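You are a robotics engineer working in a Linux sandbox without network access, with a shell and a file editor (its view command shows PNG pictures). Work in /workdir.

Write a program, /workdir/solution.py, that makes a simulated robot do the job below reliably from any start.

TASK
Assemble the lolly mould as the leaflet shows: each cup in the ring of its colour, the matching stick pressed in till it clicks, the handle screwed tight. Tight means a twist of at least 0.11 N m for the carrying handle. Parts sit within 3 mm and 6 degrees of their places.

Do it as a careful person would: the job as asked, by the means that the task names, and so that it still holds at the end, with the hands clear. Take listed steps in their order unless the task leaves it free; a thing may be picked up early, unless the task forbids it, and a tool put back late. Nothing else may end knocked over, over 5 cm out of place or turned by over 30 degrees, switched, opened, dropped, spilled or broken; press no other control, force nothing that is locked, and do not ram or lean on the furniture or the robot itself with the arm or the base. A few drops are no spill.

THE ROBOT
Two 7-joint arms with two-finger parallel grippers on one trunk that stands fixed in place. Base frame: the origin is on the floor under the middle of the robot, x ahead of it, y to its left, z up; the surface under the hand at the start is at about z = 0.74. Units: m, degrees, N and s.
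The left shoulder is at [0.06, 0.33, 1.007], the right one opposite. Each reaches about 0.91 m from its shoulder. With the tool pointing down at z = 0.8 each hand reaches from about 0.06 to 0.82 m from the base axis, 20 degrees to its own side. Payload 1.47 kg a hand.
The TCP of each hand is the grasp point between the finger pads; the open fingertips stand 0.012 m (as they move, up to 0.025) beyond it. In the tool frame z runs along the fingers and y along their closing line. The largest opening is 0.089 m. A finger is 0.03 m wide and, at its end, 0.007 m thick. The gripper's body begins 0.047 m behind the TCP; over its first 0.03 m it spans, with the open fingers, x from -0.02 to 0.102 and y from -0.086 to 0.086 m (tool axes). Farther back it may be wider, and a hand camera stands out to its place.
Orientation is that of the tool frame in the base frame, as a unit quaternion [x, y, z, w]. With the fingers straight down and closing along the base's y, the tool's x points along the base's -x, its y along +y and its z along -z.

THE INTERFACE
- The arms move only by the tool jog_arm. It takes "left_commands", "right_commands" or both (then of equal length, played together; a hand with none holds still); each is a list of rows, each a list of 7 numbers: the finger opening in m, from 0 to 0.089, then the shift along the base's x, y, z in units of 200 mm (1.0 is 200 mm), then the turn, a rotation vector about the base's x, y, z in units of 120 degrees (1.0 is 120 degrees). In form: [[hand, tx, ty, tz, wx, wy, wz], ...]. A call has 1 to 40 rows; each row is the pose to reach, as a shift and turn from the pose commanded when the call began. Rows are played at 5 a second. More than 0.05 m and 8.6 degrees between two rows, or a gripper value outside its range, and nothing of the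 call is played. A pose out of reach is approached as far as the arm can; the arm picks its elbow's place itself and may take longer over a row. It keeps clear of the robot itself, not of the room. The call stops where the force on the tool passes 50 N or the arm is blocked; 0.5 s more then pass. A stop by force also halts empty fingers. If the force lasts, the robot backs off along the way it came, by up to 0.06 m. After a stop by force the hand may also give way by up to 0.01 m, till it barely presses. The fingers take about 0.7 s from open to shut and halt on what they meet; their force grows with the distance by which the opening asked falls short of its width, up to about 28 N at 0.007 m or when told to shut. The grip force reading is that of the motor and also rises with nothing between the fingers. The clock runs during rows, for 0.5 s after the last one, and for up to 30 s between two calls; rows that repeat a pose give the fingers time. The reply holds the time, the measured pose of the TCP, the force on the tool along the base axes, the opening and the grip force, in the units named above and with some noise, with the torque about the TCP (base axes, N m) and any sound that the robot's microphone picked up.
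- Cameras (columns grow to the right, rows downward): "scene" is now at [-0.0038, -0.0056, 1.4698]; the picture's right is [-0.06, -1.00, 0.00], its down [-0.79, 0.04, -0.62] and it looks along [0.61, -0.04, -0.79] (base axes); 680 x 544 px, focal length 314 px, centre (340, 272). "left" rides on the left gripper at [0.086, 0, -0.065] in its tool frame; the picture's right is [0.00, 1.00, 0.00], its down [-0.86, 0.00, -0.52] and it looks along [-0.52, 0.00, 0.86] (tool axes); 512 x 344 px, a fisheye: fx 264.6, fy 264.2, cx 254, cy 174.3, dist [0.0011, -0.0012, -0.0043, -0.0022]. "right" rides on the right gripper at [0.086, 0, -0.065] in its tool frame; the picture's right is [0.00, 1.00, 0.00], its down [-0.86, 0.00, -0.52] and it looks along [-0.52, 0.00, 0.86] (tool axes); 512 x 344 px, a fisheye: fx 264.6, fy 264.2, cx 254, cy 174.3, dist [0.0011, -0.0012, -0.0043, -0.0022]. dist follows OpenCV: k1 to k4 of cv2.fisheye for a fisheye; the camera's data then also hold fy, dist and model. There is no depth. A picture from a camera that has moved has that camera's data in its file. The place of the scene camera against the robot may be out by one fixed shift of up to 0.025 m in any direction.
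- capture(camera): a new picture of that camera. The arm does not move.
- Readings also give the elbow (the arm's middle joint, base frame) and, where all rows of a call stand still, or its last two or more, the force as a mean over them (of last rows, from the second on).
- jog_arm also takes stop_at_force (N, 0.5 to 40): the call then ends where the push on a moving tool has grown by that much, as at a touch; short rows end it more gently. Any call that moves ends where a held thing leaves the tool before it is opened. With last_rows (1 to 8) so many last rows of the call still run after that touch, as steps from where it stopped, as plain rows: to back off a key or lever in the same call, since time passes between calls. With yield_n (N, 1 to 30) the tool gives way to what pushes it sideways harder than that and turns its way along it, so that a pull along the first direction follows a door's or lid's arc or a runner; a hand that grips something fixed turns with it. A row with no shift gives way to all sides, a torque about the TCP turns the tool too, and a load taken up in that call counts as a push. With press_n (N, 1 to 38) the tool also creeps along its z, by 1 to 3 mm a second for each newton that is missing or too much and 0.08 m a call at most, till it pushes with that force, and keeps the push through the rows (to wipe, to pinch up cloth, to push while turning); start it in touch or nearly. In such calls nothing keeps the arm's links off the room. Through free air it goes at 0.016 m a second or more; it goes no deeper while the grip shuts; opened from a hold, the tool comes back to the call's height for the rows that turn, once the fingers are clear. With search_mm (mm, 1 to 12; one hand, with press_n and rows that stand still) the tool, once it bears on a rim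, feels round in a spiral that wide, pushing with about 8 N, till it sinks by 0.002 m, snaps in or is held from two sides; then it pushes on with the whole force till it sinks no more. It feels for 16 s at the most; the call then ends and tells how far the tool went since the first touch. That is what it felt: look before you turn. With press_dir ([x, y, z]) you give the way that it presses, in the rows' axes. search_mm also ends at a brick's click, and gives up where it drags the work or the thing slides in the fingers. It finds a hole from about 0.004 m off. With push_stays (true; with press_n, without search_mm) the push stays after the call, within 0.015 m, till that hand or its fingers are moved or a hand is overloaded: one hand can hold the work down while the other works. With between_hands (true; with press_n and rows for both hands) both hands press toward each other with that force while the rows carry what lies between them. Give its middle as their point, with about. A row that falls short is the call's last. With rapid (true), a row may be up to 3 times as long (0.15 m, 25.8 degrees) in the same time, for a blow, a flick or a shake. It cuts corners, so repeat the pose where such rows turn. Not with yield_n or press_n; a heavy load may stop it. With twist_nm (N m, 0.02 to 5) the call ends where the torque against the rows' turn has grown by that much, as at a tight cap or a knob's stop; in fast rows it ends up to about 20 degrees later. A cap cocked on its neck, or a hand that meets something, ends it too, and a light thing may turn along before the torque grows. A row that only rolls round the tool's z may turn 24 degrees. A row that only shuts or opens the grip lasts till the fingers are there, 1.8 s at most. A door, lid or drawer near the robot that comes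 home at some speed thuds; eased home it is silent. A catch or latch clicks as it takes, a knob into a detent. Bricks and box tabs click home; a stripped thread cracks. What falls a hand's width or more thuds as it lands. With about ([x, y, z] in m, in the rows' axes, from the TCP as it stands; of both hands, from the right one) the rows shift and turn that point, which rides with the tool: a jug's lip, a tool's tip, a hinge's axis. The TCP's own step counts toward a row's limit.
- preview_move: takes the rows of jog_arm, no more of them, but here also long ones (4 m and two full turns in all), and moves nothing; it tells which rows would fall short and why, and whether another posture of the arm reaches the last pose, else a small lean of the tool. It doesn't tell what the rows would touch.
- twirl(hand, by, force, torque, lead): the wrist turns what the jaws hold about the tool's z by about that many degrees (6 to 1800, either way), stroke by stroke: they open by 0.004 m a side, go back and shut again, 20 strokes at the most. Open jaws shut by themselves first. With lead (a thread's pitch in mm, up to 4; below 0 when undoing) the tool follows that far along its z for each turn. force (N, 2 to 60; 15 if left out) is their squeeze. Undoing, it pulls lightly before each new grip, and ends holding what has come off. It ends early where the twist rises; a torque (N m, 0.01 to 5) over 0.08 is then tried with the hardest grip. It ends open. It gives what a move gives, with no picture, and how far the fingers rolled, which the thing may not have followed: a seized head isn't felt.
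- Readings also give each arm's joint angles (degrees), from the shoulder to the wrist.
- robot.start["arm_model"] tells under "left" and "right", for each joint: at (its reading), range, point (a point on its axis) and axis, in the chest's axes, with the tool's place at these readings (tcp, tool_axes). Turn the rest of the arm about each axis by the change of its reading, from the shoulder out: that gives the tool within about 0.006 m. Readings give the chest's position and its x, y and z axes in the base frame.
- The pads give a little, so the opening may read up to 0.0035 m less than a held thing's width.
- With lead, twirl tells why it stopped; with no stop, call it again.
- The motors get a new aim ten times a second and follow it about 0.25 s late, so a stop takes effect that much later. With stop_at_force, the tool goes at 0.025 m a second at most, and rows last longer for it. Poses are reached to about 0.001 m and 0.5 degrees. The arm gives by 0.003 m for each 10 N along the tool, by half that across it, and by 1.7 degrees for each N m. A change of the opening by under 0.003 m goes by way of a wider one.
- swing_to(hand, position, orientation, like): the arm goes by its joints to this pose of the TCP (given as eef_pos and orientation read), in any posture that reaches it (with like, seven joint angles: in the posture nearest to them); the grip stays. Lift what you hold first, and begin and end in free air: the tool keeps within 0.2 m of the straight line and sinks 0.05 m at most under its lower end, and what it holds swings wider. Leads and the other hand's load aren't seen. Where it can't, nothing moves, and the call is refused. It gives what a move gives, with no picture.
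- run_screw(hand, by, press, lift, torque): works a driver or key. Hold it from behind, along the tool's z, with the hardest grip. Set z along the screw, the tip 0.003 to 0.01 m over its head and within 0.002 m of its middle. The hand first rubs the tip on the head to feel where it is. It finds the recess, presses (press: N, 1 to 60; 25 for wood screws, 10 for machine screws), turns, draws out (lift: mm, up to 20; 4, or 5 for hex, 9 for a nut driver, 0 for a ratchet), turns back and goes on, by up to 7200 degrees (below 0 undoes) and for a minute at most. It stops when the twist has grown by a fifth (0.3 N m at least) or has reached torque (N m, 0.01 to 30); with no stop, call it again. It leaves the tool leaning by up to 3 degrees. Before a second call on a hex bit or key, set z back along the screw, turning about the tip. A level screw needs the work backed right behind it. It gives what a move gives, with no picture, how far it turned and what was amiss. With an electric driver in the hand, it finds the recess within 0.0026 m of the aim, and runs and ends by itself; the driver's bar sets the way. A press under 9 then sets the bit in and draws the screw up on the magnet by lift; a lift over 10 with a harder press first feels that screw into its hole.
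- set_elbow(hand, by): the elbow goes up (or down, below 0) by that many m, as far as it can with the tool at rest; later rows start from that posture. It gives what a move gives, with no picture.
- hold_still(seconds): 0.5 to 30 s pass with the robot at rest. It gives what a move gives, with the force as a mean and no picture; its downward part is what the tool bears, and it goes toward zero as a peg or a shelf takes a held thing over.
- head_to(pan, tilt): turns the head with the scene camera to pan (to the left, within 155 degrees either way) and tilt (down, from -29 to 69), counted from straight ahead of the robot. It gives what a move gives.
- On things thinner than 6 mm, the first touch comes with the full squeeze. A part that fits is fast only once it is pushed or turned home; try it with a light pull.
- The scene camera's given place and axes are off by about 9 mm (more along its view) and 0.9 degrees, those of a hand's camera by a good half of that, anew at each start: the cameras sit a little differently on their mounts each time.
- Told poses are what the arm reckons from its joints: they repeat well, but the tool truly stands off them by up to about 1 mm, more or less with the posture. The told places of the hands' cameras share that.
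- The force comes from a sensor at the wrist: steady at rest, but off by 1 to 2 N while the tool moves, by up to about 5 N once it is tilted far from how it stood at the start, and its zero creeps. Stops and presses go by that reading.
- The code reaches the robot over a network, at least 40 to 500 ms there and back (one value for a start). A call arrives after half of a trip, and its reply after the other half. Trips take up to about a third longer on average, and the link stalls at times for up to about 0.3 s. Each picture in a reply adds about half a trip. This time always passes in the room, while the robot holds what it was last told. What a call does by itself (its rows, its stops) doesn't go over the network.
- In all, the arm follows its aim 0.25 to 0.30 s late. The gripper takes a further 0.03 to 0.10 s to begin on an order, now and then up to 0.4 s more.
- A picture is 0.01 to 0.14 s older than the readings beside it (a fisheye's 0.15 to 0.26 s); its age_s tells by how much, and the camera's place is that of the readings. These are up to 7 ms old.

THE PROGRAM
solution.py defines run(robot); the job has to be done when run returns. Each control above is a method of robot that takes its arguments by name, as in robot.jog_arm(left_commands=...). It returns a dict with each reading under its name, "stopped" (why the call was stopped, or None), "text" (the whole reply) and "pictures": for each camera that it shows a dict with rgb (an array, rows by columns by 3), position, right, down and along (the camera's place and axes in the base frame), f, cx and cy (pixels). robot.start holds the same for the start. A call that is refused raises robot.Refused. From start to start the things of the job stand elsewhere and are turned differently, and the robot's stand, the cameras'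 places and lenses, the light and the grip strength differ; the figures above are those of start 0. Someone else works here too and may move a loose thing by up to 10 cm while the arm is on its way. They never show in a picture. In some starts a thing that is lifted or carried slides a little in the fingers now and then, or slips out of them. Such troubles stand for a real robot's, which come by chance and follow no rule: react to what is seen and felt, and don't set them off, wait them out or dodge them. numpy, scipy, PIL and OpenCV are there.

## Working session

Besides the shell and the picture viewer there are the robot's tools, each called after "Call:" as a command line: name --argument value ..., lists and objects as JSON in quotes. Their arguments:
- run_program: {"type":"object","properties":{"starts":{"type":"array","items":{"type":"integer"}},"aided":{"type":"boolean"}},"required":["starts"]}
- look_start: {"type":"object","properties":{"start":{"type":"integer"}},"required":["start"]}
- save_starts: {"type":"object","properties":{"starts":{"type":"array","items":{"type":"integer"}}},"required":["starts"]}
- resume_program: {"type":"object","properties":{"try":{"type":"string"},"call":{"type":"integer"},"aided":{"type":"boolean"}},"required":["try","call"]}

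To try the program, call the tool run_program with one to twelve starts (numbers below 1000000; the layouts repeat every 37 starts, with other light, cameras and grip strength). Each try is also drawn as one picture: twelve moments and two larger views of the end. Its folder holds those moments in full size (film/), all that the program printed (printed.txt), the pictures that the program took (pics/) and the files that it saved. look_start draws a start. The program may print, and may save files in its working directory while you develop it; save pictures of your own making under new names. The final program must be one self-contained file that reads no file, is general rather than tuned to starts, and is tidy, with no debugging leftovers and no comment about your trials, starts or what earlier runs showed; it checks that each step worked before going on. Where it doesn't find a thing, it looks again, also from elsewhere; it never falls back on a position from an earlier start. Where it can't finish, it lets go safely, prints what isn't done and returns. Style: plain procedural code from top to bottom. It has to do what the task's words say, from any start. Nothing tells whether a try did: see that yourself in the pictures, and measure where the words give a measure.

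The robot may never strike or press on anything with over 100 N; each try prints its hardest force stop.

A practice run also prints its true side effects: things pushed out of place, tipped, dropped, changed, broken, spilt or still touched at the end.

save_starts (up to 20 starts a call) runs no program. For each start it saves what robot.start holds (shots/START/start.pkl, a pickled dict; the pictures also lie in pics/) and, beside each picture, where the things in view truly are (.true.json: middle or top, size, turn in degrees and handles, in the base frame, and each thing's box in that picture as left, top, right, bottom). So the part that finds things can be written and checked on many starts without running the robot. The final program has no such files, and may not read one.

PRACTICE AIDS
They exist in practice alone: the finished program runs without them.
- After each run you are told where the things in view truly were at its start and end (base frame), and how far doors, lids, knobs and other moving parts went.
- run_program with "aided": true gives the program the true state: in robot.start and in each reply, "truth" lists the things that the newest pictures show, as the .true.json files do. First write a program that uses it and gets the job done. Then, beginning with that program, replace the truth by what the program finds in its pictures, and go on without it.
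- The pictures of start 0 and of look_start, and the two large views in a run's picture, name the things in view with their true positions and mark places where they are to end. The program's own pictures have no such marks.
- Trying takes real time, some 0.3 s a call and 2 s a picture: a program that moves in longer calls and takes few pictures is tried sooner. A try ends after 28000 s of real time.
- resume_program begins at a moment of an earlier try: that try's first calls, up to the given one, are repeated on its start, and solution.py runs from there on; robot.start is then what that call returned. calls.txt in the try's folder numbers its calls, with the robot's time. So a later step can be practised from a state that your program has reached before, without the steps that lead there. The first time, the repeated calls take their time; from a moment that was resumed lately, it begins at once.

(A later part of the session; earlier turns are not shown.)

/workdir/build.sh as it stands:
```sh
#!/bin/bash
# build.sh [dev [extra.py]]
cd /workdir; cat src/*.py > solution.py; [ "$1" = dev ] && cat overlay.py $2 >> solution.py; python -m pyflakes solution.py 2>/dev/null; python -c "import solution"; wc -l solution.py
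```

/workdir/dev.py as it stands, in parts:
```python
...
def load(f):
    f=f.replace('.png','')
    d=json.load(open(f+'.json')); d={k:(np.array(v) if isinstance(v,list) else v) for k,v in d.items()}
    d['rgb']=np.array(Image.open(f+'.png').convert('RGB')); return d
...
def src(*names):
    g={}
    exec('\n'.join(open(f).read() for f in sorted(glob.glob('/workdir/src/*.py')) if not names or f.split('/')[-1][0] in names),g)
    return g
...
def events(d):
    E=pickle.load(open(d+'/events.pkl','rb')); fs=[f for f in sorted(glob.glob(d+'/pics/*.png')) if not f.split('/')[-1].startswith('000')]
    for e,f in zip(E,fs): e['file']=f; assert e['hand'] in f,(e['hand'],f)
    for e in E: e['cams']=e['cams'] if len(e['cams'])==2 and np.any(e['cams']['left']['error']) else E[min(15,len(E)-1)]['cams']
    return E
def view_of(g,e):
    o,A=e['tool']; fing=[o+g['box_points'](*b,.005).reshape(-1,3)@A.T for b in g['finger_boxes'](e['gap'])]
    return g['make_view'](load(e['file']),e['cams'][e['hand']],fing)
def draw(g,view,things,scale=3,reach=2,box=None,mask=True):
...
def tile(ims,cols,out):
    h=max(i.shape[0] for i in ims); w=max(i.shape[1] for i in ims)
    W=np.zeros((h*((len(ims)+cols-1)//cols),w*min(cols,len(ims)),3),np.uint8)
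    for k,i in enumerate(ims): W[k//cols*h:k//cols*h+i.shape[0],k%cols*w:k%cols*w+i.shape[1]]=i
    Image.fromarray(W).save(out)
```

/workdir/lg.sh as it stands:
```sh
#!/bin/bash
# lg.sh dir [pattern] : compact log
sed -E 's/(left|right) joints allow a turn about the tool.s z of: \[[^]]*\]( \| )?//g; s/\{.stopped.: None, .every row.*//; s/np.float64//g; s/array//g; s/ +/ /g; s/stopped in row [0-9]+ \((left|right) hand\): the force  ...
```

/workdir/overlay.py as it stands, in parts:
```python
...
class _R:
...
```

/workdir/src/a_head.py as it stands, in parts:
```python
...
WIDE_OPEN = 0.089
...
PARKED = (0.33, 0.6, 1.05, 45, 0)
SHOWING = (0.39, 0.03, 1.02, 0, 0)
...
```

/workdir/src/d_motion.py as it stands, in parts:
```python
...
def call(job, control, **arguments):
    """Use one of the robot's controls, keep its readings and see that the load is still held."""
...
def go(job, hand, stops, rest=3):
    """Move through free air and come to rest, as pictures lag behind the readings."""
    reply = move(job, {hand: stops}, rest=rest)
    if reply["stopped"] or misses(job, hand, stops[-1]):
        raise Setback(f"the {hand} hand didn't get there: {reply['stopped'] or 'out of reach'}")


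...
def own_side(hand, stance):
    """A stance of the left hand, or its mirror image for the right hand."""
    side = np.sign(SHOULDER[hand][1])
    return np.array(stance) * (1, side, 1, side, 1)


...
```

Call:
run_program --starts '[4,5,10,11,15,16,18,20,21,22,24,3]' --aided true

```text
start 4: the program ran to its end; ended at 1156 s after 471 calls; force stops 0; side effects: none; picture: runs/014_start4/film.png
truly, at the start (base frame, m): lolly stand middle [0.64, -0.09, 0.787], turned 134.0 degrees; red lolly cup middle [0.65, 0.12, 0.788], turned -11.0 degrees; orange lolly cup middle [0.523, 0.167, 0.789], turned -6.0 degrees; yellow lolly cup middle [0.806, 0.038, 0.788], turned 26.0 degrees; green lolly cup middle [0.575, 0.226, 0.789], turned 169.0 degrees; blue lolly cup middle [0.581, 0.15, 0.789], turned -151.0 degrees; purple lolly cup middle [0.727, 0.178, 0.789], turned -6.0 degrees; red lolly stick middle [0.706, -0.283, 0.81], turned -91.0 degrees; orange lolly stick middle [0.585, -0.346, 0.81], turned -91.0 degrees; yellow lolly stick middle [0.586, -0.282, 0.81], turned -91.0 degrees; green lolly stick middle [0.645, -0.346, 0.81], turned -91.0 degrees; blue lolly stick middle [0.646, -0.283, 0.81], turned -91.0 degrees; purple lolly stick middle [0.705, -0.347, 0.81], turned -91.0 degrees; carrying handle middle [0.807, -0.18, 0.802], turned -29.0 degrees; drying block middle [0.671, -0.315, 0.779], turned -91.0 degrees; white backdrop board middle [0.678, -0.09, 0.744], turned -91.0 degrees
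truly, at the end (base frame, m): lolly stand middle [0.64, -0.09, 0.787], turned 134.0 degrees; red lolly cup middle [0.682, -0.133, 0.796], turned -61.0 degrees; orange lolly cup middle [0.625, -0.147, 0.796], turned -12.0 degrees; yellow lolly cup middle [0.582, -0.104, 0.796], turned 7.0 degrees; green lolly cup middle [0.599, -0.046, 0.796], turned -177.0 degrees; blue lolly cup middle [0.658, -0.032, 0.796], turned -179.0 degrees; purple lolly cup middle [0.698, -0.075, 0.796], turned 19.0 degrees; red lolly stick middle [0.682, -0.133, 0.831], turned -93.0 degrees; orange lolly stick middle [0.625, -0.148, 0.831], turned -86.0 degrees; yellow lolly stick middle [0.582, -0.104, 0.831], turned -88.0 degrees; green lolly stick middle [0.599, -0.046, 0.832], turned -100.0 degrees; blue lolly stick middle [0.658, -0.032, 0.832], turned -111.0 degrees; purple lolly stick middle [0.698, -0.075, 0.832], turned -82.0 degrees; carrying handle middle [0.64, -0.09, 0.87], turned -41.0 degrees
Setback: the blue stick slipped out of the fingers
Setback: the handle slipped out of the fingers
Setback: the handle slipped out of the fingers
The mould is assembled and its handle is tight.

start 5: the program ran to its end; ended at 1558 s after 647 calls; force stops 0; side effects: none; picture: runs/014_start5/film.png
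truly, at the start (base frame, m): lolly stand middle [0.519, 0.001, 0.787], turned 157.0 degrees; red lolly cup middle [0.499, 0.149, 0.788], turned 99.0 degrees; orange lolly cup middle [0.595, 0.164, 0.789], turned 63.0 degrees; yellow lolly cup middle [0.756, 0.165, 0.789], turned -24.0 degrees; green lolly cup middle [0.678, 0.106, 0.788], turned 1.0 degrees; blue lolly cup middle [0.485, 0.229, 0.789], turned 29.0 degrees; purple lolly cup middle [0.72, -0.032, 0.788], turned 136.0 degrees; red lolly stick middle [0.671, -0.223, 0.81], turned -90.0 degrees; orange lolly stick middle [0.551, -0.287, 0.81], turned -90.0 degrees; yellow lolly stick middle [0.551, -0.223, 0.81], turned -90.0 degrees; green lolly stick middle [0.611, -0.287, 0.81], turned -90.0 degrees; blue lolly stick middle [0.611, -0.223, 0.81], turned -90.0 degrees; purple lolly stick middle [0.671, -0.287, 0.81], turned -90.0 degrees; carrying handle middle [0.455, -0.155, 0.794], turned -177.0 degrees; drying block middle [0.636, -0.255, 0.779], turned -90.0 degrees; white backdrop board middle [0.641, -0.03, 0.744], turned -90.0 degrees
truly, at the end (base frame, m): lolly stand middle [0.56, 0.004, 0.787], turned 159.0 degrees; red lolly cup middle [0.617, -0.016, 0.796], turned 70.0 degrees; orange lolly cup middle [0.569, -0.054, 0.796], turned 66.0 degrees; yellow lolly cup middle [0.514, -0.033, 0.796], turned -67.0 degrees; green lolly cup middle [0.504, 0.026, 0.797], turned 1.0 degrees; blue lolly cup middle [0.55, 0.064, 0.797], turned 20.0 degrees; purple lolly cup middle [0.607, 0.043, 0.797], turned 124.0 degrees; red lolly stick middle [0.671, -0.223, 0.81], turned -90.0 degrees; orange lolly stick middle [0.551, -0.287, 0.81], turned -90.0 degrees; yellow lolly stick middle [0.551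, -0.223, 0.81], turned -90.0 degrees; green lolly stick middle [0.611, -0.287, 0.81], turned -90.0 degrees; blue lolly stick middle [0.611, -0.223, 0.81], turned -90.0 degrees; purple lolly stick middle [0.671, -0.287, 0.81], turned -90.0 degrees; carrying handle middle [0.455, -0.155, 0.794], turned -177.0 degrees; tea towel middle [0.583, 0.445, 0.76], its own corners [[0.703, 0.467, 0.741], [0.576, 0.521, 0.741], [0.515, 0.379, 0.741], [0.544, 0.336, 0.74]], 22% lying open
Setback: the red cup slipped out of the fingers
The blue cup isn't at its place.
Setback: the blue cup isn't seen
Setback: the blue cup isn't seen
Setback: the blue cup isn't seen
Setback: the blue cup isn't seen
Setback: no way was found to bring in the blue cup
Setback: the blue cup isn't seen
Setback: the blue cup isn't seen
Setback: the blue cup isn't seen
Not done: blue cup, red stick, orange stick, yellow stick, green stick, blue stick, purple stick, handle

start 10: the program ran to its end; ended at 555 s after 209 calls; force stops 0; side effects: lolly cup blue on the floor; picture: runs/014_start10/film.png
truly, at the start (base frame, m): lolly stand middle [0.656, -0.018, 0.787], turned -99.0 degrees; red lolly cup middle [0.428, 0.124, 0.755], turned -90.0 degrees; orange lolly cup middle [0.617, 0.271, 0.789], turned -22.0 degrees; yellow lolly cup middle [0.661, 0.189, 0.788], turned 19.0 degrees; green lolly cup middle [0.754, 0.379, 0.789], turned 166.0 degrees; blue lolly cup middle [0.441, -0.023, 0.78], turned 40.0 degrees; purple lolly cup middle [0.388, 0.177, 0.78], turned 150.0 degrees; red lolly stick middle [0.671, -0.173, 0.81], turned -90.0 degrees; orange lolly stick middle [0.551, -0.237, 0.81], turned -90.0 degrees; yellow lolly stick middle [0.551, -0.173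, 0.81], turned -90.0 degrees; green lolly stick middle [0.611, -0.237, 0.81], turned -90.0 degrees; blue lolly stick middle [0.611, -0.173, 0.81], turned -90.0 degrees; purple lolly stick middle [0.671, -0.237, 0.81], turned -90.0 degrees; carrying handle middle [0.81, -0.118, 0.794], turned 26.0 degrees; drying block middle [0.636, -0.205, 0.779], turned -90.0 degrees; white backdrop board middle [0.641, 0.02, 0.744], turned -90.0 degrees
truly, at the end (base frame, m): lolly stand middle [0.656, -0.018, 0.787], turned -99.0 degrees; red lolly cup middle [0.428, 0.124, 0.755], turned -90.0 degrees; orange lolly cup middle [0.423, -0.013, 0.756], turned 126.0 degrees; yellow lolly cup middle [0.661, 0.189, 0.789], turned 19.0 degrees; green lolly cup middle [0.761, 0.38, 0.789], turned 162.0 degrees; blue lolly cup middle [0.521, -1.118, 0.016], turned 7.0 degrees; purple lolly cup middle [0.609, 0.021, 0.796], turned 145.0 degrees; red lolly stick middle [0.671, -0.173, 0.81], turned -90.0 degrees; orange lolly stick middle [0.551, -0.237, 0.81], turned -90.0 degrees; yellow lolly stick middle [0.551, -0.173, 0.81], turned -90.0 degrees; green lolly stick middle [0.611, -0.237, 0.81], turned -90.0 degrees; blue lolly stick middle [0.611, -0.173, 0.81], turned -90.0 degrees; purple lolly stick middle [0.671, -0.237, 0.81], turned -90.0 degrees; carrying handle middle [0.81, -0.118, 0.794], turned 26.0 degrees; tea towel middle [0.584, 0.497, 0.761], its own corners [[0.703, 0.517, 0.741], [0.576, 0.571, 0.741], [0.517, 0.429, 0.741], [0.544, 0.386, 0.74]], 22% lying open
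Setback: the blue cup slipped out of the fingers
Setback: the green cup slipped out of the fingers
Setback: it found no way there; nothing moved
Setback: it found no way there; nothing moved
Setback: it found no way there; nothing moved
Setback: it found no way there; nothing moved
Setback: it found no way there; nothing moved
Setback: it found no way there; nothing moved
Setback: it found no way there; nothing moved
Setback: it found no way there; nothing moved
Not done: red cup, orange cup, yellow cup, green cup, blue cup, red stick, orange stick, yellow stick, green stick, blue stick, purple stick, handle

start 11: the program ran to its end; ended at 1431 s after 648 calls; force stops 0; side effects: none; picture: runs/014_start11/film.png
truly, at the start (base frame, m): lolly stand middle [0.692, 0.011, 0.787], turned -90.0 degrees; red lolly cup middle [0.541, 0.032, 0.788], turned 165.0 degrees; orange lolly cup middle [0.792, 0.187, 0.788], turned -39.0 degrees; yellow lolly cup middle [0.702, 0.212, 0.788], turned -68.0 degrees; green lolly cup middle [0.484, 0.173, 0.78], turned -162.0 degrees; blue lolly cup middle [0.488, 0.306, 0.755], turned -87.0 degrees; purple lolly cup middle [0.548, 0.179, 0.788], turned -5.0 degrees; red lolly stick middle [0.721, -0.182, 0.81], turned -90.0 degrees; orange lolly stick middle [0.601, -0.245, 0.81], turned -90.0 degrees; yellow lolly stick middle [0.601, -0.181, 0.81], turned -90.0 degrees; green lolly stick middle [0.661, -0.245, 0.81], turned -90.0 degrees; blue lolly stick middle [0.661, -0.181, 0.81], turned -90.0 degrees; purple lolly stick middle [0.721, -0.245, 0.81], turned -90.0 degrees; carrying handle middle [0.813, -0.225, 0.802], turned 86.0 degrees
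truly, at the end (base frame, m): lolly stand middle [0.652, 0.034, 0.787], turned -89.0 degrees; red lolly cup middle [0.65, 0.094, 0.796], turned 160.0 degrees; orange lolly cup middle [0.702, 0.065, 0.796], turned -88.0 degrees; yellow lolly cup middle [0.704, 0.004, 0.796], turned -99.0 degrees; green lolly cup middle [0.652, -0.025, 0.796], turned -156.0 degrees; blue lolly cup middle [0.6, 0.003, 0.796], turned -45.0 degrees; purple lolly cup middle [0.599, 0.064, 0.796], turned 1.0 degrees; red lolly stick middle [0.65, 0.094, 0.832], turned -98.0 degrees; orange lolly stick middle [0.766, -0.059, 0.771], turned 169.0 degrees; yellow lolly stick middle [0.704, 0.004, 0.832], turned -89.0 degrees; green lolly stick middle [0.652, -0.025, 0.831], turned -87.0 degrees; blue lolly stick middle [0.6, 0.003, 0.831], turned -71.0 degrees; purple lolly stick middle [0.599, 0.064, 0.831], turned -92.0 degrees; carrying handle middle [0.813, -0.225, 0.802], turned 86.0 degrees; tea towel middle [0.634, 0.497, 0.76], its own corners [[0.753, 0.517, 0.741], [0.625, 0.571, 0.741], [0.565, 0.429, 0.741], [0.594, 0.386, 0.74]], 22% lying open
Setback: the orange cup slipped out of the fingers
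Setback: the orange stick slipped out of the fingers
Setback: no way was found to bring in the orange stick
Setback: no way was found to bring in the orange stick
Setback: the fingers didn't close on the orange stick
Setback: no way was found to bring in the orange stick
Setback: the fingers met something on their way to the orange stick
Setback: no way was found to bring in the orange stick
Setback: the fingers met something on their way to the orange stick
Not done: orange stick, handle

start 15: the program ran to its end; ended at 1349 s after 611 calls; force stops 0; side effects: none; picture: runs/014_start15/film.png
truly, at the start (base frame, m): lolly stand middle [0.67, -0.125, 0.786], turned -69.0 degrees; red lolly cup middle [0.708, 0.116, 0.788], turned 100.0 degrees; orange lolly cup middle [0.556, 0.206, 0.788], turned -140.0 degrees; yellow lolly cup middle [0.737, 0.04, 0.788], turned -86.0 degrees; green lolly cup middle [0.574, 0.093, 0.788], turned 1.0 degrees; blue lolly cup middle [0.523, -0.159, 0.788], turned 153.0 degrees; purple lolly cup middle [0.637, 0.185, 0.788], turned 115.0 degrees; red lolly stick middle [0.708, -0.288, 0.81], turned -89.0 degrees; orange lolly stick middle [0.589, -0.353, 0.81], turned -89.0 degrees; yellow lolly stick middle [0.588, -0.289, 0.81], turned -89.0 degrees; green lolly stick middle [0.649, -0.352, 0.81], turned -89.0 degrees; blue lolly stick middle [0.648, -0.288, 0.81], turned -89.0 degrees; purple lolly stick middle [0.709, -0.352, 0.81], turned -89.0 degrees; carrying handle middle [0.524, -0.393, 0.802], turned 54.0 degrees; tea towel middle [0.635, 0.397, 0.762], its own corners [[0.753, 0.417, 0.741], [0.626, 0.471, 0.741], [0.568, 0.33, 0.741], [0.594, 0.288, 0.741]], 22% lying open
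truly, at the end (base frame, m): lolly stand middle [0.67, -0.125, 0.786], turned -69.0 degrees; red lolly cup middle [0.65, -0.07, 0.796], turned 98.0 degrees; orange lolly cup middle [0.708, -0.078, 0.796], turned -173.0 degrees; yellow lolly cup middle [0.73, -0.135, 0.796], turned -17.0 degrees; green lolly cup middle [0.692, -0.182, 0.796], turned 19.0 degrees; blue lolly cup middle [0.633, -0.172, 0.796], turned 148.0 degrees; purple lolly cup middle [0.611, -0.116, 0.796], turned 124.0 degrees; red lolly stick middle [0.65, -0.07, 0.831], turned -85.0 degrees; orange lolly stick middle [0.708, -0.078, 0.831], turned -95.0 degrees; yellow lolly stick middle [0.73, -0.135, 0.831], turned -91.0 degrees; green lolly stick middle [0.672, -0.229, 0.77], turned 42.0 degrees; blue lolly stick middle [0.633, -0.172, 0.831], turned -93.0 degrees; purple lolly stick middle [0.611, -0.116, 0.831], turned -91.0 degrees; carrying handle middle [0.524, -0.393, 0.802], turned 54.0 degrees
Setback: the yellow cup slipped out of the fingers
Setback: the green stick slipped out of the fingers
Setback: no way was found to bring in the green stick
Setback: no way was found to bring in the green stick
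Setback: no way was found to bring in the green stick
Setback: no way was found to bring in the green stick
Setback: the right hand didn't get there: out of reach
Setback: no way was found to bring in the green stick
Setback: no way was found to bring in the green stick
Not done: green stick, handle

start 16: the program ran to its end; ended at 733 s after 361 calls; force stops 0; side effects: none; picture: runs/014_start16/film.png
truly, at the start (base frame, m): lolly stand middle [0.635, 0.042, 0.787], turned 151.0 degrees; red lolly cup middle [0.734, 0.203, 0.788], turned 175.0 degrees; orange lolly cup middle [0.48, 0.198, 0.78], turned 13.0 degrees; yellow lolly cup middle [0.759, -0.105, 0.788], turned 88.0 degrees; green lolly cup middle [0.583, 0.308, 0.789], turned -110.0 degrees; blue lolly cup middle [0.678, 0.311, 0.789], turned -90.0 degrees; purple lolly cup middle [0.757, 0.305, 0.789], turned -84.0 degrees; red lolly stick middle [0.714, -0.178, 0.81], turned -88.0 degrees; orange lolly stick middle [0.596, -0.246, 0.81], turned -88.0 degrees; yellow lolly stick middle [0.594, -0.182, 0.81], turned -88.0 degrees; green lolly stick middle [0.656, -0.244, 0.81], turned -88.0 degrees; blue lolly stick middle [0.654, -0.18, 0.81], turned -88.0 degrees; purple lolly stick middle [0.716, -0.242, 0.81], turned -88.0 degrees; carrying handle middle [0.817, -0.084, 0.802], turned 6.0 degrees; white backdrop board middle [0.676, 0.014, 0.744], turned -88.0 degrees
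truly, at the end (base frame, m): lolly stand middle [0.635, 0.042, 0.787], turned 151.0 degrees; red lolly cup middle [0.688, 0.013, 0.796], turned 159.0 degrees; orange lolly cup middle [0.637, -0.017, 0.796], turned 20.0 degrees; yellow lolly cup middle [0.584, 0.013, 0.796], turned 151.0 degrees; green lolly cup middle [0.583, 0.072, 0.797], turned -104.0 degrees; blue lolly cup middle [0.634, 0.102, 0.797], turned -95.0 degrees; purple lolly cup middle [0.686, 0.073, 0.797], turned -88.0 degrees; red lolly stick middle [0.688, 0.013, 0.832], turned -87.0 degrees; orange lolly stick middle [0.637, -0.017, 0.831], turned -78.0 degrees; yellow lolly stick middle [0.584, 0.013, 0.832], turned -86.0 degrees; green lolly stick middle [0.424, -0.015, 0.762], turned 42.0 degrees; blue lolly stick middle [0.634, 0.102, 0.832], turned -95.0 degrees; purple lolly stick middle [0.686, 0.073, 0.832], turned -99.0 degrees; carrying handle middle [0.817, -0.084, 0.802], turned 6.0 degrees; tea towel middle [0.633, 0.496, 0.76], its own corners [[0.753, 0.517, 0.741], [0.626, 0.571, 0.741], [0.565, 0.429, 0.741], [0.595, 0.388, 0.74]], 22% lying open
Setback: the green stick slipped out of the fingers
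Setback: it found no way there; nothing moved
Setback: it found no way there; nothing moved
Setback: it found no way there; nothing moved
Setback: it found no way there; nothing moved
Setback: it found no way there; nothing moved
Setback: it found no way there; nothing moved
Setback: it found no way there; nothing moved
Not done: green stick, handle

start 18: the program ran to its end; ended at 434 s after 212 calls; force stops 0; side effects: none; picture: runs/014_start18/film.png
truly, at the start (base frame, m): lolly stand middle [0.716, -0.089, 0.787], turned 5.0 degrees; red lolly cup middle [0.631, 0.063, 0.788], turned -72.0 degrees; orange lolly cup middle [0.69, 0.12, 0.789], turned 87.0 degrees; yellow lolly cup middle [0.455, 0.081, 0.78], turned -142.0 degrees; green lolly cup middle [0.793, 0.09, 0.788], turned 134.0 degrees; blue lolly cup middle [0.539, 0.234, 0.789], turned 94.0 degrees; purple lolly cup middle [0.803, 0.248, 0.789], turned -134.0 degrees; red lolly stick middle [0.721, -0.273, 0.81], turned -90.0 degrees; orange lolly stick middle [0.601, -0.337, 0.81], turned -90.0 degrees; yellow lolly stick middle [0.601, -0.273, 0.81], turned -90.0 degrees; green lolly stick middle [0.661, -0.337, 0.81], turned -90.0 degrees; blue lolly stick middle [0.661, -0.273, 0.81], turned -90.0 degrees; purple lolly stick middle [0.721, -0.337, 0.81], turned -90.0 degrees; carrying handle middle [0.901, -0.3, 0.751], turned -58.0 degrees; white backdrop board middle [0.691, -0.08, 0.744], turned -90.0 degrees; tea towel middle [0.635, 0.397, 0.761], its own corners [[0.753, 0.417, 0.741], [0.626, 0.471, 0.741], [0.567, 0.33, 0.741], [0.594, 0.286, 0.74]], 22% lying open
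truly, at the end (base frame, m): lolly stand middle [0.686, -0.109, 0.787], turned 5.0 degrees; red lolly cup middle [0.626, -0.115, 0.796], turned -70.0 degrees; orange lolly cup middle [0.652, -0.06, 0.796], turned 88.0 degrees; yellow lolly cup middle [0.712, -0.054, 0.796], turned -136.0 degrees; green lolly cup middle [0.471, -0.01, 0.756], turned -73.0 degrees; blue lolly cup middle [0.72, -0.158, 0.796], turned 89.0 degrees; purple lolly cup middle [0.661, -0.164, 0.796], turned -92.0 degrees; red lolly stick middle [0.721, -0.273, 0.81], turned -90.0 degrees; orange lolly stick middle [0.601, -0.337, 0.81], turned -90.0 degrees; yellow lolly stick middle [0.601, -0.273, 0.81], turned -90.0 degrees; green lolly stick middle [0.661, -0.337, 0.81], turned -90.0 degrees; blue lolly stick middle [0.661, -0.273, 0.81], turned -90.0 degrees; purple lolly stick middle [0.721, -0.337, 0.81], turned -90.0 degrees; carrying handle middle [0.901, -0.3, 0.751], turned -58.0 degrees
Setback: it found no way there; nothing moved
Setback: it found no way there; nothing moved
Setback: it found no way there; nothing moved
Setback: it found no way there; nothing moved
Setback: it found no way there; nothing moved
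Setback: it found no way there; nothing moved
Setback: it found no way there; nothing moved
Setback: it found no way there; nothing moved
Not done: green cup, red stick, orange stick, yellow stick, green stick, blue stick, purple stick, handle

start 20: the program ran to its end; ended at 1301 s after 602 calls; force stops 0; side effects: none; picture: runs/014_start20/film.png
truly, at the start (base frame, m): lolly stand middle [0.566, 0.084, 0.787], turned -170.0 degrees; red lolly cup middle [0.665, 0.314, 0.789], turned -148.0 degrees; orange lolly cup middle [0.718, 0.118, 0.788], turned -14.0 degrees; yellow lolly cup middle [0.786, 0.287, 0.789], turned -173.0 degrees; green lolly cup middle [0.64, 0.228, 0.788], turned -16.0 degrees; blue lolly cup middle [0.794, 0.022, 0.788], turned -27.0 degrees; purple lolly cup middle [0.457, 0.29, 0.78], turned -110.0 degrees; red lolly stick middle [0.721, -0.123, 0.81], turned -90.0 degrees; orange lolly stick middle [0.601, -0.187, 0.81], turned -90.0 degrees; yellow lolly stick middle [0.601, -0.123, 0.81], turned -90.0 degrees; green lolly stick middle [0.661, -0.187, 0.81], turned -90.0 degrees; blue lolly stick middle [0.661, -0.123, 0.81], turned -90.0 degrees; purple lolly stick middle [0.721, -0.187, 0.81], turned -90.0 degrees; carrying handle middle [0.657, -0.061, 0.802], turned -77.0 degrees; white backdrop board middle [0.691, 0.07, 0.744], turned -90.0 degrees
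truly, at the end (base frame, m): lolly stand middle [0.608, 0.085, 0.787], turned -162.0 degrees; red lolly cup middle [0.665, 0.104, 0.797], turned -150.0 degrees; orange lolly cup middle [0.653, 0.045, 0.796], turned -82.0 degrees; yellow lolly cup middle [0.596, 0.027, 0.796], turned 177.0 degrees; green lolly cup middle [0.552, 0.067, 0.796], turned -19.0 degrees; blue lolly cup middle [0.565, 0.125, 0.797], turned -6.0 degrees; purple lolly cup middle [0.621, 0.144, 0.797], turned -107.0 degrees; red lolly stick middle [0.665, 0.104, 0.832], turned -101.0 degrees; orange lolly stick middle [0.653, 0.045, 0.832], turned -88.0 degrees; yellow lolly stick middle [0.596, 0.027, 0.832], turned -92.0 degrees; green lolly stick middle [0.552, 0.067, 0.832], turned -64.0 degrees; blue lolly stick middle [0.565, 0.125, 0.832], turned -98.0 degrees; purple lolly stick middle [0.629, 0.08, 0.833], turned -112.0 degrees; carrying handle middle [0.657, -0.061, 0.802], turned -77.0 degrees; tea towel middle [0.633, 0.546, 0.76], its own corners [[0.753, 0.566, 0.741], [0.626, 0.62, 0.741], [0.566, 0.479, 0.741], [0.595, 0.436, 0.74]], 22% lying open
Setback: the purple stick slipped out of the fingers
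Setback: no way was found to bring in the purple stick
Setback: no way was found to bring in the purple stick
Setback: no way was found to bring in the purple stick
Setback: no way was found to bring in the purple stick
Setback: no way was found to bring in the purple stick
Setback: no way was found to bring in the purple stick
Setback: no way was found to bring in the purple stick
Not done: purple stick, handle

start 21: the program ran to its end; ended at 1246 s after 486 calls; force stops 0; side effects: none; picture: runs/014_start21/film.png
truly, at the start (base frame, m): lolly stand middle [0.684, 0.036, 0.787], turned 127.0 degrees; red lolly cup middle [0.451, -0.033, 0.78], turned -123.0 degrees; orange lolly cup middle [0.486, 0.335, 0.789], turned 54.0 degrees; yellow lolly cup middle [0.528, 0.126, 0.788], turned -30.0 degrees; green lolly cup middle [0.745, 0.326, 0.789], turned 176.0 degrees; blue lolly cup middle [0.433, 0.162, 0.78], turned -150.0 degrees; purple lolly cup middle [0.503, 0.234, 0.789], turned -95.0 degrees; red lolly stick middle [0.671, -0.173, 0.81], turned -90.0 degrees; orange lolly stick middle [0.551, -0.237, 0.81], turned -90.0 degrees; yellow lolly stick middle [0.551, -0.173, 0.81], turned -90.0 degrees; green lolly stick middle [0.611, -0.237, 0.81], turned -90.0 degrees; blue lolly stick middle [0.611, -0.173, 0.81], turned -90.0 degrees; purple lolly stick middle [0.671, -0.237, 0.81], turned -90.0 degrees; carrying handle middle [0.818, -0.166, 0.794], turned 50.0 degrees; white backdrop board middle [0.641, 0.02, 0.744], turned -90.0 degrees; tea towel middle [0.584, 0.497, 0.761], its own corners [[0.703, 0.517, 0.741], [0.576, 0.571, 0.741], [0.517, 0.429, 0.741], [0.544, 0.386, 0.74]], 22% lying open
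truly, at the end (base frame, m): lolly stand middle [0.665, 0.056, 0.787], turned 128.0 degrees; red lolly cup middle [0.702, 0.009, 0.796], turned -122.0 degrees; orange lolly cup middle [0.642, 0.001, 0.796], turned 69.0 degrees; yellow lolly cup middle [0.606, 0.048, 0.796], turned -41.0 degrees; green lolly cup middle [0.628, 0.104, 0.797], turned 169.0 degrees; blue lolly cup middle [0.688, 0.11, 0.797], turned -175.0 degrees; purple lolly cup middle [0.724, 0.064, 0.796], turned -105.0 degrees; red lolly stick middle [0.702, 0.009, 0.832], turned -107.0 degrees; orange lolly stick middle [0.642, 0.001, 0.832], turned -98.0 degrees; yellow lolly stick middle [0.606, 0.048, 0.832], turned -88.0 degrees; green lolly stick middle [0.628, 0.104, 0.832], turned -93.0 degrees; blue lolly stick middle [0.688, 0.11, 0.832], turned -97.0 degrees; purple lolly stick middle [0.724, 0.064, 0.832], turned -82.0 degrees; carrying handle middle [0.665, 0.056, 0.87], turned 56.0 degrees; tea towel middle [0.581, 0.495, 0.76], its own corners [[0.703, 0.516, 0.741], [0.576, 0.571, 0.741], [0.514, 0.428, 0.741], [0.544, 0.386, 0.74]], 22% lying open
Setback: the yellow cup slipped out of the fingers
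Setback: the orange stick slipped out of the fingers
The mould is assembled and its handle is tight.

start 22: the program ran to its end; ended at 1558 s after 662 calls; force stops 0; side effects: none; picture: runs/014_start22/film.png
truly, at the start (base frame, m): lolly stand middle [0.69, -0.051, 0.787], turned 37.0 degrees; red lolly cup middle [0.572, 0.262, 0.789], turned -84.0 degrees; orange lolly cup middle [0.455, 0.242, 0.78], turned 140.0 degrees; yellow lolly cup middle [0.49, 0.102, 0.78], turned -155.0 degrees; green lolly cup middle [0.62, 0.204, 0.789], turned -99.0 degrees; blue lolly cup middle [0.49, -0.206, 0.78], turned -120.0 degrees; purple lolly cup middle [0.754, 0.12, 0.788], turned 158.0 degrees; red lolly stick middle [0.708, -0.23, 0.81], turned -90.0 degrees; orange lolly stick middle [0.587, -0.293, 0.81], turned -90.0 degrees; yellow lolly stick middle [0.588, -0.229, 0.81], turned -90.0 degrees; green lolly stick middle [0.647, -0.293, 0.81], turned -90.0 degrees; blue lolly stick middle [0.648, -0.23, 0.81], turned -90.0 degrees; purple lolly stick middle [0.707, -0.294, 0.81], turned -90.0 degrees; carrying handle middle [0.563, -0.387, 0.802], turned -124.0 degrees; drying block middle [0.672, -0.262, 0.779], turned -90.0 degrees
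truly, at the end (base frame, m): lolly stand middle [0.67, -0.07, 0.787], turned 38.0 degrees; red lolly cup middle [0.623, -0.106, 0.796], turned -84.0 degrees; orange lolly cup middle [0.615, -0.046, 0.796], turned 127.0 degrees; yellow lolly cup middle [0.663, -0.01, 0.796], turned -158.0 degrees; green lolly cup middle [0.718, -0.032, 0.796], turned -102.0 degrees; blue lolly cup middle [0.725, -0.092, 0.796], turned -177.0 degrees; purple lolly cup middle [0.679, -0.128, 0.796], turned 153.0 degrees; red lolly stick middle [0.623, -0.106, 0.831], turned -93.0 degrees; orange lolly stick middle [0.615, -0.046, 0.832], turned -82.0 degrees; yellow lolly stick middle [0.663, -0.011, 0.832], turned -88.0 degrees; green lolly stick middle [0.718, -0.032, 0.832], turned -55.0 degrees; blue lolly stick middle [0.725, -0.092, 0.831], turned -81.0 degrees; purple lolly stick middle [0.679, -0.128, 0.831], turned -98.0 degrees; carrying handle middle [0.66, -0.096, 0.804], turned -159.0 degrees; tea towel middle [0.633, 0.446, 0.76], its own corners [[0.753, 0.467, 0.741], [0.625, 0.521, 0.741], [0.565, 0.379, 0.741], [0.594, 0.337, 0.74]], 22% lying open
Setback: the purple stick slipped out of the fingers
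Setback: the handle slipped out of the fingers
Setback: no way was found to bring in the handle
Setback: no way was found to bring in the handle
Setback: the handle isn't where it was
Setback: the handle isn't seen
Setback: the handle isn't seen
Setback: no way was found to bring in the handle
Setback: no way was found to bring in the handle
Not done: handle

start 24: the program ran to its end; ended at 1414 s after 651 calls; force stops 0; side effects: none; picture: runs/014_start24/film.png
truly, at the start (base frame, m): lolly stand middle [0.626, 0.013, 0.787], turned -78.0 degrees; red lolly cup middle [0.497, 0.163, 0.788], turned -27.0 degrees; orange lolly cup middle [0.437, 0.28, 0.78], turned 13.0 degrees; yellow lolly cup middle [0.608, 0.271, 0.789], turned -119.0 degrees; green lolly cup middle [0.783, 0.203, 0.788], turned -73.0 degrees; blue lolly cup middle [0.545, 0.227, 0.789], turned 94.0 degrees; purple lolly cup middle [0.771, 0.349, 0.789], turned -158.0 degrees; red lolly stick middle [0.671, -0.173, 0.81], turned -90.0 degrees; orange lolly stick middle [0.551, -0.237, 0.81], turned -90.0 degrees; yellow lolly stick middle [0.551, -0.173, 0.81], turned -90.0 degrees; green lolly stick middle [0.611, -0.237, 0.81], turned -90.0 degrees; blue lolly stick middle [0.611, -0.173, 0.81], turned -90.0 degrees; purple lolly stick middle [0.671, -0.237, 0.81], turned -90.0 degrees; carrying handle middle [0.633, -0.309, 0.802], turned -165.0 degrees; white backdrop board middle [0.641, 0.02, 0.744], turned -90.0 degrees; tea towel middle [0.585, 0.497, 0.761], its own corners [[0.703, 0.517, 0.741], [0.576, 0.571, 0.741], [0.517, 0.43, 0.741], [0.544, 0.386, 0.74]], 22% lying open
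truly, at the end (base frame, m): lolly stand middle [0.626, 0.013, 0.787], turned -78.0 degrees; red lolly cup middle [0.614, 0.071, 0.797], turned -32.0 degrees; orange lolly cup middle [0.672, 0.053, 0.797], turned 42.0 degrees; yellow lolly cup middle [0.684, -0.005, 0.797], turned -119.0 degrees; green lolly cup middle [0.638, -0.046, 0.797], turned -70.0 degrees; blue lolly cup middle [0.582, -0.026, 0.796], turned 87.0 degrees; purple lolly cup middle [0.569, 0.032, 0.797], turned -145.0 degrees; red lolly stick middle [0.614, 0.071, 0.832], turned -84.0 degrees; orange lolly stick middle [0.672, 0.053, 0.832], turned -98.0 degrees; yellow lolly stick middle [0.684, -0.005, 0.832], turned -65.0 degrees; green lolly stick middle [0.645, -0.008, 0.827], turned -165.0 degrees; blue lolly stick middle [0.582, -0.026, 0.832], turned -75.0 degrees; purple lolly stick middle [0.569, 0.032, 0.832], turned -79.0 degrees; carrying handle middle [0.633, -0.309, 0.802], turned -165.0 degrees; tea towel middle [0.583, 0.497, 0.76], its own corners [[0.703, 0.517, 0.741], [0.576, 0.571, 0.741], [0.516, 0.429, 0.741], [0.544, 0.386, 0.74]], 22% lying open
Setback: the green stick slipped out of the fingers
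Setback: no way was found to bring in the green stick
Setback: the green stick isn't seen
Setback: the green stick isn't seen
Setback: the green stick isn't seen
Setback: the green stick isn't seen
Setback: the green stick isn't seen
Setback: the green stick isn't seen
Not done: green stick, handle

start 3: the program ran to its end; ended at 1505 s after 587 calls; force stops 0; side effects: none; picture: runs/014_start3/film.png
truly, at the start (base frame, m): lolly stand middle [0.547, 0.032, 0.786], turned -43.0 degrees; red lolly cup middle [0.767, -0.038, 0.788], turned -6.0 degrees; orange lolly cup middle [0.531, 0.282, 0.788], turned 87.0 degrees; yellow lolly cup middle [0.614, 0.226, 0.788], turned 96.0 degrees; green lolly cup middle [0.525, 0.208, 0.788], turned 110.0 degrees; blue lolly cup middle [0.791, 0.021, 0.788], turned -33.0 degrees; purple lolly cup middle [0.733, 0.105, 0.788], turned 104.0 degrees; red lolly stick middle [0.669, -0.152, 0.81], turned -90.0 degrees; orange lolly stick middle [0.549, -0.215, 0.81], turned -90.0 degrees; yellow lolly stick middle [0.549, -0.151, 0.81], turned -90.0 degrees; green lolly stick middle [0.609, -0.216, 0.81], turned -90.0 degrees; blue lolly stick middle [0.609, -0.152, 0.81], turned -90.0 degrees; purple lolly stick middle [0.669, -0.216, 0.81], turned -90.0 degrees; carrying handle middle [0.56, -0.311, 0.802], turned -1.0 degrees; white backdrop board middle [0.641, 0.041, 0.744], turned -90.0 degrees
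truly, at the end (base frame, m): lolly stand middle [0.547, 0.032, 0.786], turned -43.0 degrees; red lolly cup middle [0.503, 0.073, 0.796], turned 44.0 degrees; orange lolly cup middle [0.561, 0.091, 0.796], turned 94.0 degrees; yellow lolly cup middle [0.605, 0.05, 0.796], turned 95.0 degrees; green lolly cup middle [0.592, -0.009, 0.796], turned 108.0 degrees; blue lolly cup middle [0.534, -0.026, 0.796], turned -33.0 degrees; purple lolly cup middle [0.49, 0.015, 0.796], turned 115.0 degrees; red lolly stick middle [0.503, 0.073, 0.831], turned -94.0 degrees; orange lolly stick middle [0.561, 0.091, 0.831], turned -102.0 degrees; yellow lolly stick middle [0.605, 0.05, 0.831], turned -90.0 degrees; green lolly stick middle [0.592, -0.009, 0.831], turned -87.0 degrees; blue lolly stick middle [0.534, -0.026, 0.831], turned -76.0 degrees; purple lolly stick middle [0.49, 0.015, 0.831], turned -93.0 degrees; carrying handle middle [0.547, 0.032, 0.869], turned 8.0 degrees; tea towel middle [0.585, 0.547, 0.762], its own corners [[0.703, 0.567, 0.741], [0.576, 0.621, 0.741], [0.518, 0.48, 0.741], [0.544, 0.436, 0.741]], 22% lying open
Setback: the orange cup slipped out of the fingers
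Setback: the orange cup slipped out of the fingers
Setback: the orange stick slipped out of the fingers
The mould is assembled and its handle is tight.
```

```bash
cd /workdir
for s in 18 16; do echo == $s; ./lg.sh runs/014_start$s '.' 200 | grep -B14 -A6 -m1 "REFUSED" | sed -E 's/F\[[^]]*\] T-?[0-9.]+ //'; done
```

```text
== 18
 #186 t390 l n17 p[0.7924, 0.089, 0.8998] g0.0512 e1.10 j[-22, 66, 63, 71, -49, 39, -14] 
 #187 pic 55 left
TRACK green cup 0.81 [0.7927 0.09 0.7878] tilt 0.0 ERR [-0.3 0. -1.2] ttilt 0
 #188 t391 l n2 p[0.7928, 0.0899, 0.8744] g0.0512 e1.09 j[-22, 68, 62, 72, -49, 37, -14] 
 #189 t394 l n10 sf5 p[0.7928, 0.0909, 0.834] g0.0512 e1.08 j[-21, 71, 59, 72, -51, 33, -14] 
 #190 t395 l n2 p[0.7927, 0.0898, 0.8341] g0.036 e1.08 j[-21, 70, 59, 72, -51, 33, -14] 
 #191 t397 l n4 p[0.7928, 0.0912, 0.8942] g0.036 e1.11 j[-22, 66, 62, 71, -47, 39, -15] 
 #192 t401 l n17 p[0.3905, 0.0295, 1.0198] g0.036 e1.29 j[-63, 18, 113, 114, -18, 74, 56] 
 #193 t404 r n15 p[0.39, -0.1296, 1.0802] g0.0888 e1.27 j[-34, -35, 37, 126, 46, 86, 84] 
 #194 pic 56 right
 #195 pic 57 left
LOAD 2 green cup like 0.92 0.92 prior [0.3632 0.0296 0.9824] tilt 36.0 ERR [-0.8 0.6 -0.6] ttilt 36
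 #196 t409 r n12 p[0.331, -0.5995, 1.05] g0.0888 e1.30 j[-44, -19, 0, 122, 0, 76, 1] 
 #197 t412 l n15 p[0.3299, 0.6001, 1.0502] g0.036 e1.15 j[-126, 68, 126, 117, -52, 108, 49] 
 #198 swing_to REFUSED it found no way there; nothing moved
WORK bopry cpu 102
 #199 swing_to REFUSED it found no way there; nothing moved
WORK bopry cpu 102
 #200 swing_to REFUSED it found no way there; nothing moved
WORK bopry cpu 102
 #201 swing_to REFUSED it found no way there; nothing moved
== 16
 #335 pic 88 right
TRACK green stick 0.73 [0.4113 0.2817 0.7609] tilt 109.0 ERR [ 0.3 0.7 -1.1] ttilt 110
 #336 t681 r n4 p[0.4154, 0.2409, 0.8086] g0.0315 e1.09 j[-2, 69, 58, 108, -38, -1, -38] 
 #337 t683 r n9 sf5 p[0.415, 0.2402, 0.7691] g0.0315 e1.06 j[0, 73, 55, 106, -39, -3, -41] 
 #338 t685 r n2 p[0.4149, 0.2395, 0.7691] g0.0152 e1.06 j[0, 74, 55, 106, -39, -4, -41] 
 #339 t686 r n4 p[0.4157, 0.2392, 0.8283] g0.0152 e1.10 j[-3, 67, 60, 109, -37, 0, -38] 
 #340 t689 r n12 p[0.4036, 0.1138, 1.0092] g0.0152 e1.30 j[-50, 8, 104, 123, -18, 30, 14] 
 #341 t692 r n11 p[0.3894, -0.0292, 1.0209] g0.0152 e1.30 j[-68, 15, 117, 114, -14, 73, 54] 
 #342 t696 l n15 p[0.39, 0.13, 1.0801] g0.0883 e1.29 j[-7, -28, 19, 127, 35, 77, 93] 
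 #343 pic 89 left
 #344 pic 90 right
LOAD 2 green stick like 0.78 0.82 prior [ 0.4068 -0.0293 0.9813] tilt 53.7 ERR [-1.2 0.7 0.3] ttilt 54
 #345 t702 l n12 p[0.3292, 0.6018, 1.05] g0.0883 e1.30 j[-19, -20, -23, 122, -8, 77, 7] 
 #346 t706 r n15 p[0.3306, -0.5998, 1.05] g0.0152 e1.15 j[-128, 66, 125, 117, -52, 106, 48] 
 #347 swing_to REFUSED it found no way there; nothing moved
WORK BOPRYbgopry cpu 108
 #348 swing_to REFUSED it found no way there; nothing moved
WORK BOPRYbgopry cpu 108
 #349 swing_to REFUSED it found no way there; nothing moved
WORK BOPRYbgopry cpu 108
 #350 swing_to REFUSED it found no way there; nothing moved
```

```bash
cd /workdir; grep -n "swing_to" runs/014_start18/calls.txt | head -5 | cut -c1-150; sed -n 194,199p runs/014_start18/calls.txt | cut -c1-120; python3 - <<'E'
import pickle
s=pickle.load(open('shots/0/start.pkl','rb')); m=s['arm_model']['left']
J=m['joints'] if isinstance(m,dict) and 'joints' in m else m
print([j['range'] for j in J] if isinstance(J,list) else J)
E
./lg.sh runs/014_start10 '.' 200 | grep -B5 -m1 "REFUSED" | sed -E 's/F\[[^]]*\] T-?[0-9.]+ //'; echo; ./lg.sh runs/014_start5 'DROP|SEATED|SETBACK|find blue cup|blue cup \[|find red cup|red cup \[|STAND sup' 150 | head -40
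```

```text
5:5 15.4 s swing_to
19:19 35.2 s swing_to
65:65 153.0 s swing_to
194 404.5 s capture
195 404.6 s capture
196 408.8 s jog_arm
197 412.4 s jog_arm
198 416.8 s jog_arm
199 420.6 s jog_arm
{'at': [49.72, -15.42, -11.11, 116.47, -3.02, 78.68, -140.4], 'range': [[-175.0, 175.0], [-116.0, 118.0], [-175.0, 175.0], [-3.0, 181.0], [-175.0, 175.0], [-95.0, 178.0], [-175.0, 175.0]], 'point': [[0.06, 0.33, 0.0], [0.06, 0.33, 0.0], [0.0096, 0.3894, 0.2825], [0.0495, 0.3581, 0.2962], [0.3226, 0.1375, 0.3048], [0.3226, 0.1375, 0.3048], [0.3811, 0.0891, 0.2078]], 'axis': [[0.0, 0.0, -1.0], [0.7629, 0.6466, 0.0], [0.1719, -0.2028, -0.964], [0.6285, 0.7761, -0.0512], [-0.7556, 0.6249, 0.1963], [0.6374, 0.7706, 0.0004], [-0.0003, -0.0003, 1.0]], 'slides': [False, False, False, False, False, False, False], 'tcp': [0.3812, 0.0891, 0.058], 'tool_axes': [[-1.0, -0.0001, -0.0003], [-0.0001, 1.0, 0.0003], [0.0003, 0.0003, -1.0]]}
 #190 pic 75 right
 #191 pic 76 left
LOAD 2 orange cup like 0.74 0.74 prior [0.3703 0.0302 0.9765] tilt 24.4 ERR [-1.7 0.2 -0.5] ttilt 24
 #192 t520 r n12 p[0.3295, -0.6007, 1.0501] g0.0888 e1.30 j[-42, -19, -3, 122, -1, 77, 1] 
 #193 t524 l n15 p[0.3308, 0.601, 1.0504] g0.0348 e1.20 j[-137, 54, 123, 118, -43, 97, 40] 
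 #194 swing_to REFUSED it found no way there; nothing moved

STAND sup 0.71
 find red cup 0.72 [0.4996 0.1501 0.7478]
 find blue cup 0.68 [0.4857 0.2293 0.7478]
 red cup [0.4996 0.1501 0.7878] tilt 0.0 ERR [ 0.6 1.1 -0.2] ttilt 0
 blue cup [0.4857 0.2292 0.7878] tilt 0.0 ERR [ 0.7 0.2 -1.2] ttilt 0
STAND sup 0.7
 find red cup 0.69 [0.4998 0.1502 0.7479]
 find blue cup 0.7 [0.4857 0.2294 0.7478]
 red cup [0.4998 0.1502 0.7879] tilt 0.0 ERR [ 0.8 1.2 -1.1] ttilt 0
 blue cup [0.4857 0.2294 0.7878] tilt 0.0 ERR [ 0.7 0.4 -1.2] ttilt 0
DROP red cup [ 0.6166 -0.0165 1. 44.3915 11.9942]
SETBACK the red cup slipped out of the fingers last like 0.6861276311559359 sup 0.6861276311559359
STAND sup 0.57
SEATED orange cup True 0.9
SEATED blue cup False 0.48
 find red cup 0.64 [0.6011 0.0028 0.8137]
 find blue cup 0.35 [0.5325 0.0798 0.7535]
 find blue cup 0.35 [0.5325 0.0798 0.7535]
 find blue cup 0.35 [0.5325 0.0798 0.7535]
 red cup [0.5807 0.0286 0.8365] tilt 55.2 ERR [-0.3 0.6 -0.5] ttilt 56
SETBACK the blue cup isn't seen last like 0.7015703838348152 sup 0.47165303500913774
STAND sup 0.44
SEATED red cup True 0.96
SEATED orange cup True 0.91
SEATED yellow cup True 0.89
SEATED green cup True 0.83
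SEATED purple cup True 0.86
 find blue cup 0.39 [0.5437 0.0434 0.7568]
 find blue cup 0.39 [0.5437 0.0434 0.7568]
 find blue cup 0.39 [0.5437 0.0434 0.7568]
 red cup [ 0.6168 -0.0163 0.796 ] tilt 0.0 ERR [-0.2 -0.3 0. ] ttilt 0
SETBACK the blue cup isn't seen last like 0.26428741462973776 sup 0.26428741462973776
STAND sup 0.44
SEATED red cup True 0.96
SEATED orange cup True 0.9
SEATED yellow cup True 0.89
SEATED green cup True 0.83
SEATED purple cup True 0.86
 find blue cup 0.36 [0.552 0.0422 0.757 ]
 find blue cup 0.36 [0.552 0.0422 0.757 ]
```

```bash
cd /workdir; cat > x.py <<'E'
def run(robot):
    job={"robot":_R(robot),"readings":dict(robot.start),"opening":{"left":0,"right":WIDE_OPEN},"load":None}; _J[0]=job
    h='left'
    def st(t): print(t,job['readings'][h+'_eef_pos'],[round(a) for a in job['readings'][h+'_joint angles']],job['readings'][h+'_elbow'],job['readings']['clock'])
    st('start')
    go(job,h,[np.array([0.66,0.35,1.02,0,0])]); st('far')
    r=call(job,job['robot'].set_elbow,hand=h,by=0.3); st('elbow'); print(r['stopped'],r['text'][-200:])
    go(job,h,[own_side(h,PARKED)]); st('park')
    go(job,h,[np.array([0.79,0.09,1.0,-50,36])]); st('far2')
    go(job,h,[np.array([0.79,0.09,0.9,-50,36])]); st('far2 down')
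    go(job,h,[np.array([0.79,0.09,1.0,-50,36])]); st('far2')
    r=call(job,job['robot'].set_elbow,hand=h,by=0.3); st('elbow'); print(r['stopped'])
    go(job,h,[own_side(h,SHOWING)]); st('show')
    r=call(job,job['robot'].set_elbow,hand=h,by=0.3); st('elbow'); print(r['stopped'])
    go(job,h,[own_side(h,PARKED)]); st('park')
    r=call(job,job['robot'].set_elbow,hand=h,by=0.3); st('elbow'); print(r['stopped'])
E
./build.sh dev x.py; python3 - <<'E'
from dev import *
g=src(); E=events('runs/014_start5')
idx=[i for i,e in enumerate(E) if 'blue cup' in e['done']]
last=idx[-1]; print(idx[0],last,len(E))
ims=[]
for e in E[last-5:last+1]+E[-13:-7]:
    v=view_of(g,e); p=g['home_pose']('blue cup',e['things']['stand']); uv,s=g['project'](v,g['along'](p,.04)); u,w=np.clip(uv.astype(int),(70,70),(442,274))
    ims.append(draw(g,v,[('blue cup',p)],2,2,(u-70,w-70,u+70,w+70),False)); print(e['n'],s,round(g['fill'](g['pieces']('blue cup'),p,[v]),2),round(g['support'](g['pieces']('blue cup'),p,[v]),2))
tile(ims,6,'v/a.png')
E
```

```text
1771 solution.py
34 53 261
49 True 0.69 0.29
50 True 0.22 0.18
51 True 0.53 0.22
52 True 0.0 0.12
53 True 0.29 0.15
54 True 0.7 0.15
249 True 0.81 0.32
250 False 0.0 0.0
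251 True 0.99 0.21
252 False 0.0 0.0
253 False 0.0 0.0
254 False 0.35 0.38
```

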